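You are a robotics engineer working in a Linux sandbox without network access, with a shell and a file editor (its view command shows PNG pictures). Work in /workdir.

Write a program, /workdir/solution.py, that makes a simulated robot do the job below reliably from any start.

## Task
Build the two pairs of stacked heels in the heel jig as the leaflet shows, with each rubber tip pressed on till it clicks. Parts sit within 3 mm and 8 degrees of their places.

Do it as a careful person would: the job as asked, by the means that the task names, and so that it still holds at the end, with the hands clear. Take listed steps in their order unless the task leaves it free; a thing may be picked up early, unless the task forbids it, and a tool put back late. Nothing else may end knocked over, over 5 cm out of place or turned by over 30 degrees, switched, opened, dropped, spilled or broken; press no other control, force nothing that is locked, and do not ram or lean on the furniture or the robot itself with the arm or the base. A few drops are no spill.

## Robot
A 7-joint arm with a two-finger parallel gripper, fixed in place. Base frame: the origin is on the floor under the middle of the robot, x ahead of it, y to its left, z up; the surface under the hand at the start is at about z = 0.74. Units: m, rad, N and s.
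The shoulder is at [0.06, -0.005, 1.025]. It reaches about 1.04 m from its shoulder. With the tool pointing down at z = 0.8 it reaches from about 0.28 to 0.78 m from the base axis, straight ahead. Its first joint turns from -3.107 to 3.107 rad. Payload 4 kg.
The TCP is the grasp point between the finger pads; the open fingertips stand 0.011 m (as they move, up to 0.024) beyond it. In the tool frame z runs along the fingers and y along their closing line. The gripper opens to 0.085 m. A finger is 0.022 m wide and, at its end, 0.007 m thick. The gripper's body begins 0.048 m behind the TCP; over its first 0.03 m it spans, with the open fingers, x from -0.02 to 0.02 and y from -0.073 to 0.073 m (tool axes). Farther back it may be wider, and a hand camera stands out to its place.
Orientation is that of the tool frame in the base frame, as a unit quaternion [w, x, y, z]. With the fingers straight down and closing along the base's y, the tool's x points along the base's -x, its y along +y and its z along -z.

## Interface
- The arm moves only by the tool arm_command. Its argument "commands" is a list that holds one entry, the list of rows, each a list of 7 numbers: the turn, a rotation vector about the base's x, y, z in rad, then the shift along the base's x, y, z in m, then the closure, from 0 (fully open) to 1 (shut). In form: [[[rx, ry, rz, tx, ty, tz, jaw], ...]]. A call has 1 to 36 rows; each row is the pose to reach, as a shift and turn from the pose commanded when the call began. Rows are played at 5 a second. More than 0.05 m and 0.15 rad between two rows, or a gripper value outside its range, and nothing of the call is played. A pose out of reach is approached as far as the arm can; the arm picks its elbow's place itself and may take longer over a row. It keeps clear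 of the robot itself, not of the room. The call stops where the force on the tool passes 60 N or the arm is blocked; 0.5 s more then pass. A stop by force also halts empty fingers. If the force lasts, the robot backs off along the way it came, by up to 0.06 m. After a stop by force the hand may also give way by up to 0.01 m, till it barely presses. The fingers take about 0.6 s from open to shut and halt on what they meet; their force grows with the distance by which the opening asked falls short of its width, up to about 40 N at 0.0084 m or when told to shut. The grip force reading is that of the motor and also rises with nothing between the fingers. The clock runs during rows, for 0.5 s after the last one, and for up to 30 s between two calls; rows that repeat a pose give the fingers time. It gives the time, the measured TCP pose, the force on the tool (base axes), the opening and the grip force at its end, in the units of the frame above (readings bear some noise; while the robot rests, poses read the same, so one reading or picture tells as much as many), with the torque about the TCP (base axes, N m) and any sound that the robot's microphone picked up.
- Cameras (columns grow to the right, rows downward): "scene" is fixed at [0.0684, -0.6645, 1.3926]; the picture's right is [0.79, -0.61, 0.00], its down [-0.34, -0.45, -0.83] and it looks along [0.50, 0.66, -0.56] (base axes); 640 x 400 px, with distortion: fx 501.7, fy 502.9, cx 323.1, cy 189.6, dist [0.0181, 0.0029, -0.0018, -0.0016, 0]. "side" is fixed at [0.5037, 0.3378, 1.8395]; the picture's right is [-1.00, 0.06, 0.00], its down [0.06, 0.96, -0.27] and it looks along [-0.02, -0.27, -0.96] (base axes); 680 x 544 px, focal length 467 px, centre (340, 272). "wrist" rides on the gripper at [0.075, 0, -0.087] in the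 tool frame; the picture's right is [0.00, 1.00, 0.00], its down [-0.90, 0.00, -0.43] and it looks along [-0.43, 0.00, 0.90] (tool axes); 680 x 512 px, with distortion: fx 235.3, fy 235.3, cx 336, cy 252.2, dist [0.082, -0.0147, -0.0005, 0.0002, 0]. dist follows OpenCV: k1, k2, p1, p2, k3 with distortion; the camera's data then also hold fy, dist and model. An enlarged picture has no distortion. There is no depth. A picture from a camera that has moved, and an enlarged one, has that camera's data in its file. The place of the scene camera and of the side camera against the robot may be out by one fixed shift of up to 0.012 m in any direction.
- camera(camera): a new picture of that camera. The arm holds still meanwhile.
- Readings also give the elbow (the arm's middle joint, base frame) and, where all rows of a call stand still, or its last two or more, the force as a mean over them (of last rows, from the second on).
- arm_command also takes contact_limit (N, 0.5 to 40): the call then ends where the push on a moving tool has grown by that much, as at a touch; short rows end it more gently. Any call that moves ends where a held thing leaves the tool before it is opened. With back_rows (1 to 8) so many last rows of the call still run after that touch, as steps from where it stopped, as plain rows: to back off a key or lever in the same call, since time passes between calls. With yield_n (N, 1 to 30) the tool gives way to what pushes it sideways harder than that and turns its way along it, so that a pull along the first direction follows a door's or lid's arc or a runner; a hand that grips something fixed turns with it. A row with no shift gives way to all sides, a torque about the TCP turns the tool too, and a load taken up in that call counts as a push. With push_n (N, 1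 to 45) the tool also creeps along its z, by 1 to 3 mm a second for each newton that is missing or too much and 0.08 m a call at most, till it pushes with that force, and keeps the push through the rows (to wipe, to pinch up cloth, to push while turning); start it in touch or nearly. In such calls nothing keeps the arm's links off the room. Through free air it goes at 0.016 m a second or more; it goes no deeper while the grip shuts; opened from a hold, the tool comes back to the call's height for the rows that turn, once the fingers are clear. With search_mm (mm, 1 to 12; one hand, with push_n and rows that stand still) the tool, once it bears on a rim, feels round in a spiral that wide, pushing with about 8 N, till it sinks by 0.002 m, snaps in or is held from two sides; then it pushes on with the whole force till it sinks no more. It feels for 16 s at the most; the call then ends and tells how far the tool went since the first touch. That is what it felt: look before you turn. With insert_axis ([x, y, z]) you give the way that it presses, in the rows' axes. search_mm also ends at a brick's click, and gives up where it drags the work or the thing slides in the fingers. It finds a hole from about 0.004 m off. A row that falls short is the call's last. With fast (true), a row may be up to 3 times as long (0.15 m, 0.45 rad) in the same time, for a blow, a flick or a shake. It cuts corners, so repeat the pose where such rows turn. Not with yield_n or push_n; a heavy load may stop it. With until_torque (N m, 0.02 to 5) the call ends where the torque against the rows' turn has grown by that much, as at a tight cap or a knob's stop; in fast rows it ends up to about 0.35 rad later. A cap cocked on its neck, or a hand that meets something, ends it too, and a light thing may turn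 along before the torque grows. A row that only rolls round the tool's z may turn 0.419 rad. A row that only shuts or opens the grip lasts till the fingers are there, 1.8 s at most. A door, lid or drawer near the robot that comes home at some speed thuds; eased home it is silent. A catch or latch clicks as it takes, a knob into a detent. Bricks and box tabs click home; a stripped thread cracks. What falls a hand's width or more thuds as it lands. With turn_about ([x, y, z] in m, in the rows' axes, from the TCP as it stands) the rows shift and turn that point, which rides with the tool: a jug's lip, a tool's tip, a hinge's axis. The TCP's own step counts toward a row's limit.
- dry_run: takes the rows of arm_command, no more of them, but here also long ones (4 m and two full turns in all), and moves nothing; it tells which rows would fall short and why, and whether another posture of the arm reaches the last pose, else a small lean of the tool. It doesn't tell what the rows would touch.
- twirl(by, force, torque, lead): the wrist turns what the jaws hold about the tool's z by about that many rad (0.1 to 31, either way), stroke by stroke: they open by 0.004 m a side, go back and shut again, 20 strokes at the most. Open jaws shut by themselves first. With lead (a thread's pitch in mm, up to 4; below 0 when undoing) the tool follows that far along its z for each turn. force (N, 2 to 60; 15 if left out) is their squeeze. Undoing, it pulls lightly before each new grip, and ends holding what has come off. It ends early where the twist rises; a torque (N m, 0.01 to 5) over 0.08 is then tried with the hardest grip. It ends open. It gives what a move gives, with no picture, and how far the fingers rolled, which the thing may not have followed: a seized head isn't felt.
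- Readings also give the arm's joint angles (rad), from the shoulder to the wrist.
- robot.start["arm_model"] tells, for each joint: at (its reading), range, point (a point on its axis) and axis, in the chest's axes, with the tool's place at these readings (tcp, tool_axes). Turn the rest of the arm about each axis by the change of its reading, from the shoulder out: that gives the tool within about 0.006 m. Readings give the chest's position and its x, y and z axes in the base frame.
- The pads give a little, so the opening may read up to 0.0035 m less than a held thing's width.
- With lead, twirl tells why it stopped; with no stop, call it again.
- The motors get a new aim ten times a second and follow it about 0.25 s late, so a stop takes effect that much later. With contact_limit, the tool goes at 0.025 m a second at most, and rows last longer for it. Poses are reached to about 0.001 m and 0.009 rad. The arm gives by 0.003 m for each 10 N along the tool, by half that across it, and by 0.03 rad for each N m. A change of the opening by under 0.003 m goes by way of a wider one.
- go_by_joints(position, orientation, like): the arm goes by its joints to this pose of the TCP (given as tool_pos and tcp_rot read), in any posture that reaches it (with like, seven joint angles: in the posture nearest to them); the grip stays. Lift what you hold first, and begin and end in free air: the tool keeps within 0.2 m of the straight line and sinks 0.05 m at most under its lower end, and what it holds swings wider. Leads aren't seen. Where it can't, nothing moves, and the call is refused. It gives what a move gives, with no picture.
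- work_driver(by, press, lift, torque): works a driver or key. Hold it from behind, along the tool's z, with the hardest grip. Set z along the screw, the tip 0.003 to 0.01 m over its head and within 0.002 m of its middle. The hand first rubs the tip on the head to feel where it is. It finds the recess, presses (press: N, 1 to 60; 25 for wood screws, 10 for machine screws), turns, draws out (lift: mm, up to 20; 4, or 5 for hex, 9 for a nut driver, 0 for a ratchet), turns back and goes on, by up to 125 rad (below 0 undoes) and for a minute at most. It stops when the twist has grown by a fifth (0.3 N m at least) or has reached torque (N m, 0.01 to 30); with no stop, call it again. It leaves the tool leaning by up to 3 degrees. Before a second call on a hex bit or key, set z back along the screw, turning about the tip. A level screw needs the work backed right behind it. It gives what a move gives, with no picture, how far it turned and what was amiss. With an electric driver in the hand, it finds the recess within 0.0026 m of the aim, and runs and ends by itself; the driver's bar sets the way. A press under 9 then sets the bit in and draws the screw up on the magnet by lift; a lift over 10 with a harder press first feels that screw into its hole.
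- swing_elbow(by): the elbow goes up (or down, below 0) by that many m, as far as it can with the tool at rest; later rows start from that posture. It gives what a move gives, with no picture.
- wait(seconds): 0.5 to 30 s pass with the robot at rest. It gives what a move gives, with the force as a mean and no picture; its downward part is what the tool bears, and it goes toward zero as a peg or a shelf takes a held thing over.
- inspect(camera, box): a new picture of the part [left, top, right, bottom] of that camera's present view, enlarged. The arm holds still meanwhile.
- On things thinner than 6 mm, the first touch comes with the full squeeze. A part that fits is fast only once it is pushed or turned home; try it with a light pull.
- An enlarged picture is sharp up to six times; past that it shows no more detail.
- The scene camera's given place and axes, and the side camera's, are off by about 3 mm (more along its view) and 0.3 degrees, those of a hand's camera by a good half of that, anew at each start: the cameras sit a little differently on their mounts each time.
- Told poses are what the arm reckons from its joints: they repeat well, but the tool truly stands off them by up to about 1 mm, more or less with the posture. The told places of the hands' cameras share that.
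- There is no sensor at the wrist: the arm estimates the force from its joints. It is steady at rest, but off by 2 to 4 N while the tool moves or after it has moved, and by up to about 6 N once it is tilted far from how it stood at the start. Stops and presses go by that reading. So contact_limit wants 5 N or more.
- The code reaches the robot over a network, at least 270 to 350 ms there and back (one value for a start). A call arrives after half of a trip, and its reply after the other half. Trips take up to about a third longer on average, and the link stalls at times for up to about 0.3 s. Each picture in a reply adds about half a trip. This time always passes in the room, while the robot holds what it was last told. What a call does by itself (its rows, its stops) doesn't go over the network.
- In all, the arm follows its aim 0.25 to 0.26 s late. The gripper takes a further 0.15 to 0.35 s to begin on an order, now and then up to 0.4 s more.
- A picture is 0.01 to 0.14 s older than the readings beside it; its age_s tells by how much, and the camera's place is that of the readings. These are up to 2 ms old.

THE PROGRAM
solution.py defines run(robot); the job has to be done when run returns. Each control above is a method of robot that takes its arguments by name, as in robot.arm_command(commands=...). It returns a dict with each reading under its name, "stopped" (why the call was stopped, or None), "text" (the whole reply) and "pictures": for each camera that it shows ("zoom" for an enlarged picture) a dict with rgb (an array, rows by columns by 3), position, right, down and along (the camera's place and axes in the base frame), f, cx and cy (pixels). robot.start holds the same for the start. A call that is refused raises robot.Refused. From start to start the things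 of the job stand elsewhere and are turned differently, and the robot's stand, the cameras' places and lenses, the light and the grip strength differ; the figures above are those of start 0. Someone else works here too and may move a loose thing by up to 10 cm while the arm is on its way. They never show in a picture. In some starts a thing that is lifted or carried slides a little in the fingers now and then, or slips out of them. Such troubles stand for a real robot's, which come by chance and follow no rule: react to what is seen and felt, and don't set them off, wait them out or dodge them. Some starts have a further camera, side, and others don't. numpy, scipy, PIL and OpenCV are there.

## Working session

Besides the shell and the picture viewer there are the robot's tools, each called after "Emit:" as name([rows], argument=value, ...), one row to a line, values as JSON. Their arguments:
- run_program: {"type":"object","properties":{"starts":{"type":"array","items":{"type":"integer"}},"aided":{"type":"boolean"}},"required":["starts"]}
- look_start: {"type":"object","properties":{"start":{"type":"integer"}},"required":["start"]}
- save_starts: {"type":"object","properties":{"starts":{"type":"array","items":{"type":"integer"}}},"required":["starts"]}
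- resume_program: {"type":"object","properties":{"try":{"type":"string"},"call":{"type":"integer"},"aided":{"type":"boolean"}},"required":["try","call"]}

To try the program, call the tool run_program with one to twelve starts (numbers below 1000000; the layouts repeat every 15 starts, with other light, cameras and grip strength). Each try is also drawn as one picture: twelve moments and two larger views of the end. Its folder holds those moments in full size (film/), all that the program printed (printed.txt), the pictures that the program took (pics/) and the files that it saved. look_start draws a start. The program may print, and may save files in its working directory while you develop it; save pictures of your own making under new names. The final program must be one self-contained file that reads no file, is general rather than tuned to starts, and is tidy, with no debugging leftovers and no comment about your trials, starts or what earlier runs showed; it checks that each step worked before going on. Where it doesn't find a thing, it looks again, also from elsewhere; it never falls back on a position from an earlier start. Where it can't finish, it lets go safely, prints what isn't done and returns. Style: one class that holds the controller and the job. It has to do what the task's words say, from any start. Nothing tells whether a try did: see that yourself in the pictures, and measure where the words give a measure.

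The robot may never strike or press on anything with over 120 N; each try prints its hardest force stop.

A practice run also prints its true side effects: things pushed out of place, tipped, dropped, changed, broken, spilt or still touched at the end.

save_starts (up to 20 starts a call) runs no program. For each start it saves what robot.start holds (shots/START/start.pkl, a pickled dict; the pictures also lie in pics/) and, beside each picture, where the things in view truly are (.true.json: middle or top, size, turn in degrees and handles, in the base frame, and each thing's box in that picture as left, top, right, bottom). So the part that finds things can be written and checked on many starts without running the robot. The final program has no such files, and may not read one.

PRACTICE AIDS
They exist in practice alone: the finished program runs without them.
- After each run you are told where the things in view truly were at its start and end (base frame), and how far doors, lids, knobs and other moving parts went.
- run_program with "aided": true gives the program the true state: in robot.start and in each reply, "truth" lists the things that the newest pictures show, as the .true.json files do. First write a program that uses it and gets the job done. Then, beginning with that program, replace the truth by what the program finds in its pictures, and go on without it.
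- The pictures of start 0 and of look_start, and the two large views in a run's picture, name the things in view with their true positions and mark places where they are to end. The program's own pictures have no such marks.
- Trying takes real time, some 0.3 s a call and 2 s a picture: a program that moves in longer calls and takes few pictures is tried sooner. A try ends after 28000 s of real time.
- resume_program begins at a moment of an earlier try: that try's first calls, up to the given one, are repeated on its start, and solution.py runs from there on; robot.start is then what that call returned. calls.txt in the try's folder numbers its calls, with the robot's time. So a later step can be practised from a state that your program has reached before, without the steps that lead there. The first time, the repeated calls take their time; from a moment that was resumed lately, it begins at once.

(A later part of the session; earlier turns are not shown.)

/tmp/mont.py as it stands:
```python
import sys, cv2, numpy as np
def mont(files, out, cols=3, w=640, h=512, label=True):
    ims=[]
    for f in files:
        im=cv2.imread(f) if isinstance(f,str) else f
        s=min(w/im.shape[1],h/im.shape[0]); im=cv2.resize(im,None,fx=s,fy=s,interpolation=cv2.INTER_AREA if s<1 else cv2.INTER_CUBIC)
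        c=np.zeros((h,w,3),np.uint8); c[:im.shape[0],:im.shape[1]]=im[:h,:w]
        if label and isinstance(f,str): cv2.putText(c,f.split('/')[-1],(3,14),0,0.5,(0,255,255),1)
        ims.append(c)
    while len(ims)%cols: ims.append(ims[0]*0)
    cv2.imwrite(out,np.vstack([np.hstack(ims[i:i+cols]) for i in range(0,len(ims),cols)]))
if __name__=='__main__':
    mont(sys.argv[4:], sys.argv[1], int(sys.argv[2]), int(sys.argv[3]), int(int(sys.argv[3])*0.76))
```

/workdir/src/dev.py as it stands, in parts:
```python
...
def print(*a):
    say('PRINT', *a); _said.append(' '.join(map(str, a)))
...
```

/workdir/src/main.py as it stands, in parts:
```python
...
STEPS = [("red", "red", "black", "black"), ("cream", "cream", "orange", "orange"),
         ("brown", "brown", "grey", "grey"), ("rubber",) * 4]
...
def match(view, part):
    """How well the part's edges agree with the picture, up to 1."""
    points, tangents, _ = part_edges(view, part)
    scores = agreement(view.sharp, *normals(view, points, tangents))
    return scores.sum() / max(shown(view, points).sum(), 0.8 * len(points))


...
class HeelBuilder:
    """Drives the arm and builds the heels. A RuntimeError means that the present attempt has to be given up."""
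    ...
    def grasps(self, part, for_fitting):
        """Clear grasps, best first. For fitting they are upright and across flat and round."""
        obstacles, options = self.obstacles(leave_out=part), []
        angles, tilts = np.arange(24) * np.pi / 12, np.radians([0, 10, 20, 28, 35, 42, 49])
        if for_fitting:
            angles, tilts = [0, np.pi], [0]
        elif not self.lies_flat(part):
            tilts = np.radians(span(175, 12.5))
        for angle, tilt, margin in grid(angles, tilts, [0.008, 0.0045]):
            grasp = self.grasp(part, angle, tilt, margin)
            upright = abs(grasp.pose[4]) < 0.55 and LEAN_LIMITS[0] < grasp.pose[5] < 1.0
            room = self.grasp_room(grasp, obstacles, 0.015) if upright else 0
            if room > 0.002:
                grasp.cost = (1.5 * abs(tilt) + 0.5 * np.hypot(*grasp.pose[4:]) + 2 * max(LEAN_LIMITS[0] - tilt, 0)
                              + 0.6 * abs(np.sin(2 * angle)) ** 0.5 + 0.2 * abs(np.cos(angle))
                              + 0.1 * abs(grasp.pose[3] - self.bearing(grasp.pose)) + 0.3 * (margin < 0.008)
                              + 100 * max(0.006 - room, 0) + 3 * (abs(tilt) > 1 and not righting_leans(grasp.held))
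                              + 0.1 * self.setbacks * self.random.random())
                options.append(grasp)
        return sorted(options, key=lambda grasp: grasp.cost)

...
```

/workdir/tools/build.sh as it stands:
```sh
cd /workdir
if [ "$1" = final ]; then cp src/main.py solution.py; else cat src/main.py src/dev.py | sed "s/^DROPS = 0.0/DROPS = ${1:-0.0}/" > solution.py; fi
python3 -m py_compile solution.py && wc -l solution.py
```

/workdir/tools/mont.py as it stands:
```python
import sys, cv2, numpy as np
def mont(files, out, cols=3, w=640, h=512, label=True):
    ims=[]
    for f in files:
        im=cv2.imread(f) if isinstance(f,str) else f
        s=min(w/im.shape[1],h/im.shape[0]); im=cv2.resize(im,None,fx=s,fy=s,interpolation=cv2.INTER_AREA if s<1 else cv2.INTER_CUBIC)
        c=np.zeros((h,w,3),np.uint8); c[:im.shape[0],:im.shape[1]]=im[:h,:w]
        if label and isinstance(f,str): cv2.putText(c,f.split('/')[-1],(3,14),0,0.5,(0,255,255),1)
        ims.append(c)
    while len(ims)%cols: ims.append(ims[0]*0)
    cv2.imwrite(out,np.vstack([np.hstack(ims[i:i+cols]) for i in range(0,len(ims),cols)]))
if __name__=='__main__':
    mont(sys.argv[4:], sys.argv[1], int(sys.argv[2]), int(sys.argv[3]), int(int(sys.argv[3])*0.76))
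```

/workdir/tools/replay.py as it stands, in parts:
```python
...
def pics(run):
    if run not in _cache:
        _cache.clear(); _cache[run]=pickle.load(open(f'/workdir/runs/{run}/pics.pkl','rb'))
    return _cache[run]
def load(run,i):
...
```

```bash
cd /workdir && for s in 3017 3032 3047; do echo "== $s"; grep -A13 ">> pick grasp\[\[brown \[ 0\.8" runs/021_start$s/log.txt | grep -v "scan\|picture\|>> confirm" | sed 's/arm_command ([^)]*)//' | cut -c1-215; done; grep "take_in \[brown" runs/021_start3047/log.txt
```

```text
== 3017
>> pick grasp[[brown [ 0.8205 -0.4453  0.7392] yaw -164.7 z [0. 0. 1.] sc 0.84 sh 0.89 me 0.00] ang 120 tilt 35 m 0.008 w 0.0517 pose [ 0.8166 -0.4443  0.7642 -0.7797 -0.      0.6109]]
#215 t=451.6  {} p [0.8068, -0.435, 0.8293] F [-0.3, 0.0, 3.0] w 0.068 0.0 q [-0.5, 1.21, -0.1, 0.67, 0.4, 0.71, -0.52]  
#216 t=453.1  {} p [0.8064, -0.4339, 0.7982] F [0.3, -0.2, 0.6] w 0.068 0.0 q [-0.49, 1.25, -0.09, 0.68, 0.4, 0.66, -0.54]  
<< confirm cpu 0.3 [brown [ 0.8204 -0.4451  0.7392] yaw -164.7 z [-0.  0.  1.] sc 0.93 sh 0.61 me 0.00]
#218 t=455.4  {} p [0.8154, -0.4438, 0.7787] F [0.5, 0.1, 1.2] w 0.068 0.0 q [-0.49, 1.32, -0.09, 0.57, 0.39, 0.7, -0.52]  
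#219 t=457.1  {'contact_limit': 7} p [0.8171, -0.445, 0.7643] F [0.3, 0.7, 0.5] w 0.068 0.1 q [-0.49, 1.35, -0.08, 0.55, 0.39, 0.68, -0.51]  
#220 t=459.5  {} p [0.817, -0.4451, 0.7651] F [0.3, 0.9, 0.5] w 0.0512 34.3 q [-0.49, 1.35, -0.08, 0.55, 0.39, 0.68, -0.51]  
<< pick cpu 0.3 [brown [-0.0129 -0.0021  0.0225] yaw 115.6 z [ 0.574  0.005 -0.819] sc 0.93 sh 0.61 me 0.00]
>> set_aside
#221 t=462.5  {} p [0.6534, -0.372, 0.7858] F [0.4, -0.3, 1.2] w 0.0512 34.7 q [-0.59, 0.9, -0.05, 1.58, 0.54, 0.06, -0.53]  
== 3032
>> pick grasp[[brown [ 0.822  -0.4434  0.7397] yaw -164.6 z [-0.  0.  1.] sc 0.88 sh 0.96 me 0.00] ang 120 tilt 35 m 0.008 w 0.0517 pose [ 0.818  -0.4424  0.7646 -0.7785  0.      0.6109]]
#215 t=460.6  {} p [0.8088, -0.4336, 0.8294] F [-1.2, 0.1, 2.6] w 0.0676 0.1 q [-0.46, 1.21, 0.02, 0.66, 0.26, 0.7, -0.48]  
#216 t=462.1  {} p [0.8078, -0.4324, 0.799] F [-1.1, -0.3, 1.5] w 0.0676 0.1 q [-0.45, 1.24, 0.03, 0.68, 0.26, 0.66, -0.49]  
<< confirm cpu 0.5 [brown [ 0.8221 -0.4432  0.7397] yaw -164.5 z [-0.  0.  1.] sc 0.95 sh 0.80 me 0.00]
#218 t=465.3  {} p [0.8185, -0.4432, 0.7816] F [-2.2, 0.4, 1.5] w 0.0676 0.0 q [-0.47, 1.32, 0.02, 0.57, 0.26, 0.68, -0.46]  
#219 t=467.2  {'contact_limit': 7} p [0.8187, -0.4417, 0.7638] F [-1.2, -0.3, 2.4] w 0.0676 0.1 q [-0.47, 1.34, 0.02, 0.55, 0.25, 0.68, -0.46]  
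#220 t=470.4  {} p [0.8185, -0.442, 0.7642] F [-1.3, 0.8, 3.9] w 0.0512 43.8 q [-0.47, 1.34, 0.02, 0.56, 0.25, 0.67, -0.46]  
<< pick cpu 0.6 [brown [-0.0112 -0.0021  0.0221] yaw 115.3 z [ 0.571 -0.005 -0.821] sc 0.95 sh 0.80 me 0.00]
>> set_aside
#221 t=473.4  {} p [0.6531, -0.3708, 0.7829] F [-0.9, 0.2, 1.4] w 0.0512 43.6 q [-0.58, 0.9, -0.04, 1.57, 0.35, 0.06, -0.32]  
== 3047
>> pick grasp[[brown [ 0.8211 -0.4443  0.7397] yaw -164.5 z [-0. -0.  1.] sc 0.88 sh 0.90 me 0.00] ang 120 tilt 35 m 0.008 w 0.0517 pose [ 0.8172 -0.4433  0.7647 -0.7767  0.      0.6109]]
#255 t=560.4  {} p [0.8086, -0.434, 0.831] F [1.3, -1.4, 1.6] w 0.0675 0.1 q [-0.47, 1.2, 0.0, 0.66, 0.27, 0.7, -0.46]  
#256 t=561.8  {} p [0.8073, -0.4333, 0.7992] F [0.2, -0.5, 1.1] w 0.0675 0.1 q [-0.46, 1.24, 0.01, 0.68, 0.27, 0.65, -0.48]  
<< confirm cpu 0.3 [brown [ 0.8211 -0.4447  0.7397] yaw -164.4 z [-0.  0.  1.] sc 0.94 sh 0.74 me 0.00]
#258 t=564.1  {} p [0.8164, -0.444, 0.7793] F [0.5, -1.6, 1.3] w 0.0675 0.1 q [-0.47, 1.32, 0.0, 0.57, 0.26, 0.69, -0.46]  
#259 t=565.7  {'contact_limit': 7} p [0.818, -0.4436, 0.7654] F [1.3, -0.9, 1.2] w 0.0675 0.0 q [-0.46, 1.34, 0.02, 0.57, 0.27, 0.66, -0.48]  
#260 t=568.1  {} p [0.8194, -0.4448, 0.7743] F [-1.0, -1.8, 8.0] w 0.0 28.0 q [-0.46, 1.33, 0.02, 0.56, 0.26, 0.66, -0.48]  
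#261 t=570.5  {} p [0.8197, -0.445, 0.774] F [0.5, -0.3, 0.5] w 0.068 0.2 q [-0.46, 1.33, 0.02, 0.56, 0.26, 0.67, -0.47]  
PRINT Setback: the fingers did not close on the brown lift
>> back_off
--
>> pick grasp[[brown [ 0.82   -0.4632  0.7397] yaw -155.6 z [-0. -0.  1.] sc 0.94 sh 0.88 me 0.00] ang 105 tilt 42 m 0.008 w 0.0490 pose [ 0.8169 -0.4618  0.7645 -0.8825  0.      0.733 ]]
#276 t=622.2  {} p [0.8063, -0.4492, 0.7991] F [0.5, -0.4, 0.8] w 0.0653 0.0 q [-0.38, 1.23, 0.19, 0.8, 0.32, 0.48, -0.73]  
<< confirm cpu 0.4 [brown [ 0.8196 -0.4641  0.7397] yaw -155.8 z [-0.  0.  1.] sc 0.93 sh 0.81 me 0.00]
#278 t=624.4  {} p [0.8157, -0.4621, 0.7788] F [1.5, -1.9, 1.0] w 0.0653 0.1 q [-0.4, 1.31, 0.18, 0.68, 0.31, 0.52, -0.72]  
#279 t=626.8  {'contact_limit': 7} p [0.8172, -0.4635, 0.7639] F [2.2, -1.1, 1.9] w 0.0653 0.1 q [-0.4, 1.34, 0.19, 0.66, 0.3, 0.51, -0.72]  
#280 t=629.1  {} p [0.8174, -0.4635, 0.7644] F [2.6, -0.4, 3.6] w 0.0464 38.1 q [-0.4, 1.33, 0.19, 0.67, 0.3, 0.51, -0.72]  
<< pick cpu 0.4 [brown [-0.0151 -0.0015  0.0196] yaw 101.3 z [ 0.67   0.    -0.742] sc 0.93 sh 0.81 me 0.00]
>> set_aside
#281 t=632.3  {} p [0.6399, -0.3712, 0.7842] F [1.1, -1.2, 0.2] w 0.0464 37.6 q [-0.47, 0.9, 0.17, 1.74, 0.47, -0.26, -0.53]  
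#282 t=634.6  {'contact_limit': 5} p [0.6402, -0.373, 0.7641] F [1.3, -0.5, 0.7] w 0.0461 37.5 q [-0.44, 0.94, 0.22, 1.74, 0.46, -0.3, -0.56]  STOP stopped in row 6: the force on the tool changed by as much as was a
>> take_in [brown [ 0.8197 -0.4638  0.7394] yaw -155.8 z [-0.016  0.001  1.   ] sc 0.90 sh 0.82 me 0.90]
>> take_in [brown [ 0.6424 -0.3719  0.7397] yaw -137.1 z [-0. -0.  1.] sc 0.93 sh 0.81 me 0.00]
```

```bash
cd /workdir && cat > /tmp/g1.py <<'E'
import re,glob,collections
S=collections.defaultdict(lambda:[0,0,[]])
for f in sorted(glob.glob('/workdir/runs/*/log.txt')):
    if int(f.split('/')[-2][:3])<11: continue
    L=open(f).read().split('\n'); cur=None
    for l in L:
        m=re.match(r'>> pick grasp\[\[(\w+) .*z \[([^\]]*)\].* ang (\S+) tilt (\S+) m',l)
        if m:
            a=int(m[3])%90; z=float(m[2].split()[2]); t=abs(int(m[4]))
            cur=('core' if m[1] in('red','black') else 'thin', min(a,90-a), 'flat' if z>0.997 else 'odd', 0 if t==0 else 1 if t<25 else 2 if t<60 else 3); info=(f.split('/')[-2],m[1],m[3],m[4])
        elif cur and l.startswith('<< pick'): S[cur][0]+=1; cur=None
        elif cur and l.startswith('PRINT'):
            if 'did not close' in l or 'met something' in l: S[cur][1]+=1; S[cur][2].append(info+(l[27:36],))
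            cur=None
for k in sorted(S): print(k,S[k][:2],S[k][2][:4])
E
python3 /tmp/g1.py; python3 - <<'E'
import cv2,numpy as np
ims=[cv2.resize(cv2.imread(f'/workdir/runs/020_start3017/pics/{n:03d}_zoom.png'),(560,420)) for n in (255,273,333,341,350,354)]
cv2.imwrite('/tmp/j1.png',np.vstack([np.hstack(ims[:3]),np.hstack(ims[3:])]))
E
```

```text
('core', 0, 'flat', 0) [257, 0] []
('core', 0, 'flat', 1) [33, 0] []
('core', 0, 'flat', 2) [18, 0] []
('core', 0, 'odd', 0) [5, 0] []
('core', 0, 'odd', 1) [2, 0] []
('core', 0, 'odd', 2) [6, 0] []
('core', 0, 'odd', 3) [3, 0] []
('core', 15, 'flat', 0) [9, 0] []
('core', 15, 'flat', 2) [2, 0] []
('core', 30, 'flat', 1) [3, 0] []
('core', 45, 'flat', 1) [5, 0] []
('thin', 0, 'flat', 0) [661, 1] [('012_start6', 'cream', '0', '0', 'did not c')]
('thin', 0, 'flat', 1) [21, 0] []
('thin', 0, 'flat', 2) [27, 0] []
('thin', 0, 'odd', 0) [7, 0] []
('thin', 0, 'odd', 1) [3, 0] []
('thin', 0, 'odd', 2) [1, 0] []
('thin', 0, 'odd', 3) [83, 0] []
('thin', 15, 'flat', 0) [3, 0] []
('thin', 15, 'flat', 1) [6, 0] []
('thin', 15, 'flat', 2) [9, 0] []
('thin', 15, 'odd', 0) [2, 0] []
('thin', 30, 'flat', 0) [2, 0] []
('thin', 30, 'flat', 2) [4, 1] [('021_start3047', 'brown', '120', '35', 'did not c')]
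('thin', 30, 'odd', 3) [1, 0] []
('thin', 45, 'flat', 1) [1, 0] []
('thin', 45, 'odd', 3) [1, 0] []
```

View /tmp/j1.png

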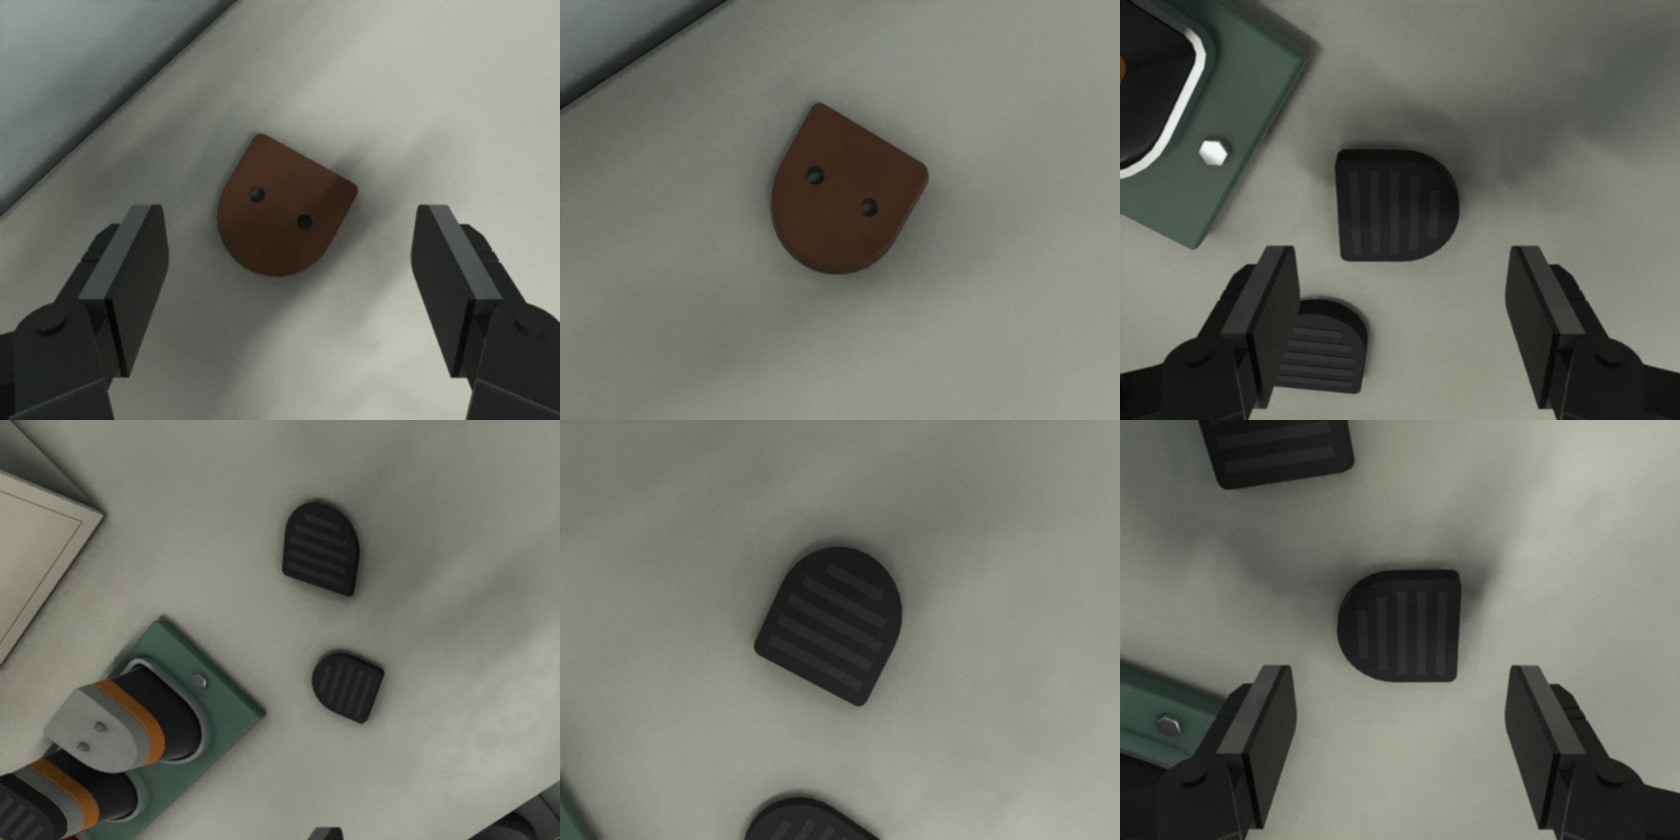

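```bash
cd /workdir && python3 - <<'E'
s=open('src/main.py').read()
old="+ 0.6 * abs(np.sin(2 * angle)) ** 0.5 + 0.2 * abs(np.cos(angle))"
new="+ 1.2 * abs(np.sin(2 * angle)) + 0.2 * abs(np.cos(angle))"
assert old in s
open('src/main.py','w').write(s.replace(old,new))
E
cat > /tmp/g2.py <<'E'
import sys,glob,re; sys.path[:0]=['/workdir/tools']
from replay import *
import importlib.util
spec=importlib.util.spec_from_file_location('v8','/workdir/src/main_v8.py'); v8=importlib.util.module_from_spec(spec); spec.loader.exec_module(v8)
for run in ['021_start3047']+[f'019_start{n}' for n in range(200,211)]+['013_start0','012_start1','011_start3','012_start4']:
    P=pics(run); i=next(i for i,e in enumerate(P) if e['where'][-1]=='confirm'); b=load(run,i)[0]
    b.setbacks=0; allp=list(b.loose); out=[]
    order={c:k for k,s in enumerate(STEPS) for c in s}
    for p in allp:
        b.loose=[q for q in allp if order[q.colour]>order[p.colour] or q is p]
        if b.grasps(p,True): continue
        G=b.grasps(p,False); G0=v8.HeelBuilder.grasps(b,p,False)
        f=lambda G:(round(np.degrees(G[0].angle)),round(np.degrees(G[0].tilt))) if G else None
        out.append((p.colour,f(G0),f(G)))
    print(run,out,flush=True)
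E
OMP_NUM_THREADS=1 python3 /tmp/g2.py
```

```text
021_start3047 [('red', (90, 28), (90, 28)), ('cream', (180, 10), (180, 10)), ('brown', (120, 35), (105, 42)), ('red', (90, 20), (90, 20))]
019_start200 [('red', (270, 10), (270, 10))]
019_start201 [('brown', (180, 28), (180, 28))]
019_start202 [('orange', (0, 28), (0, 28)), ('black', (270, 10), (270, 10)), ('red', (0, 10), (0, 10)), ('rubber', (90, 20), (90, 20))]
019_start203 [('black', (90, 0), (90, 0)), ('cream', (270, 20), (270, 20)), ('black', (195, 0), (195, 0))]
019_start204 [('red', (90, 10), (90, 10)), ('cream', (180, 35), (180, 35)), ('rubber', (90, 0), (90, 0)), ('black', (90, 35), (90, 35))]
019_start205 [('cream', (75, 35), (75, 35)), ('black', (270, 0), (270, 0)), ('brown', (180, 10), (180, 10))]
019_start206 [('grey', (255, 20), (255, 20)), ('brown', (90, 10), (90, 10)), ('black', (90, 10), (90, 10)), ('grey', (285, 49), (285, 49)), ('red', (0, 20), (0, 20))]
019_start207 [('red', (90, 35), (90, 35)), ('red', (270, 10), (270, 10))]
019_start208 [('cream', (75, 0), (75, 0)), ('grey', (270, 28), (270, 28)), ('red', (90, 20), (90, 20))]
019_start209 [('grey', (75, 10), (75, 10)), ('orange', (165, 28), (165, 28))]
019_start210 [('black', (90, 10), (90, 10)), ('grey', (270, 10), (270, 10)), ('red', (195, 35), (195, 35))]
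013_start0 [('black', (90, 10), (90, 10)), ('grey', (270, 10), (270, 10)), ('rubber', (330, 0), (330, 0)), ('red', (195, 35), (195, 35))]
012_start1 [('black', (270, 20), (270, 20))]
011_start3 [('grey', (270, 0), (270, 0)), ('red', (330, 20), (0, 28)), ('black', (270, 20), (270, 20))]
012_start4 [('red', (285, 0), (285, 0)), ('red', (135, 10), (150, 10)), ('rubber', (270, 0), (270, 0))]
```

```bash
cd /workdir && cp src/main.py src/main_v9.py; awk 'length>120' src/main.py; sh tools/build.sh final; cmp solution.py src/main.py && echo same; md5sum solution.py
```

```text
1230 solution.py
same
32e16f1adecf384fab5bb1df222bb5ce  solution.py
```

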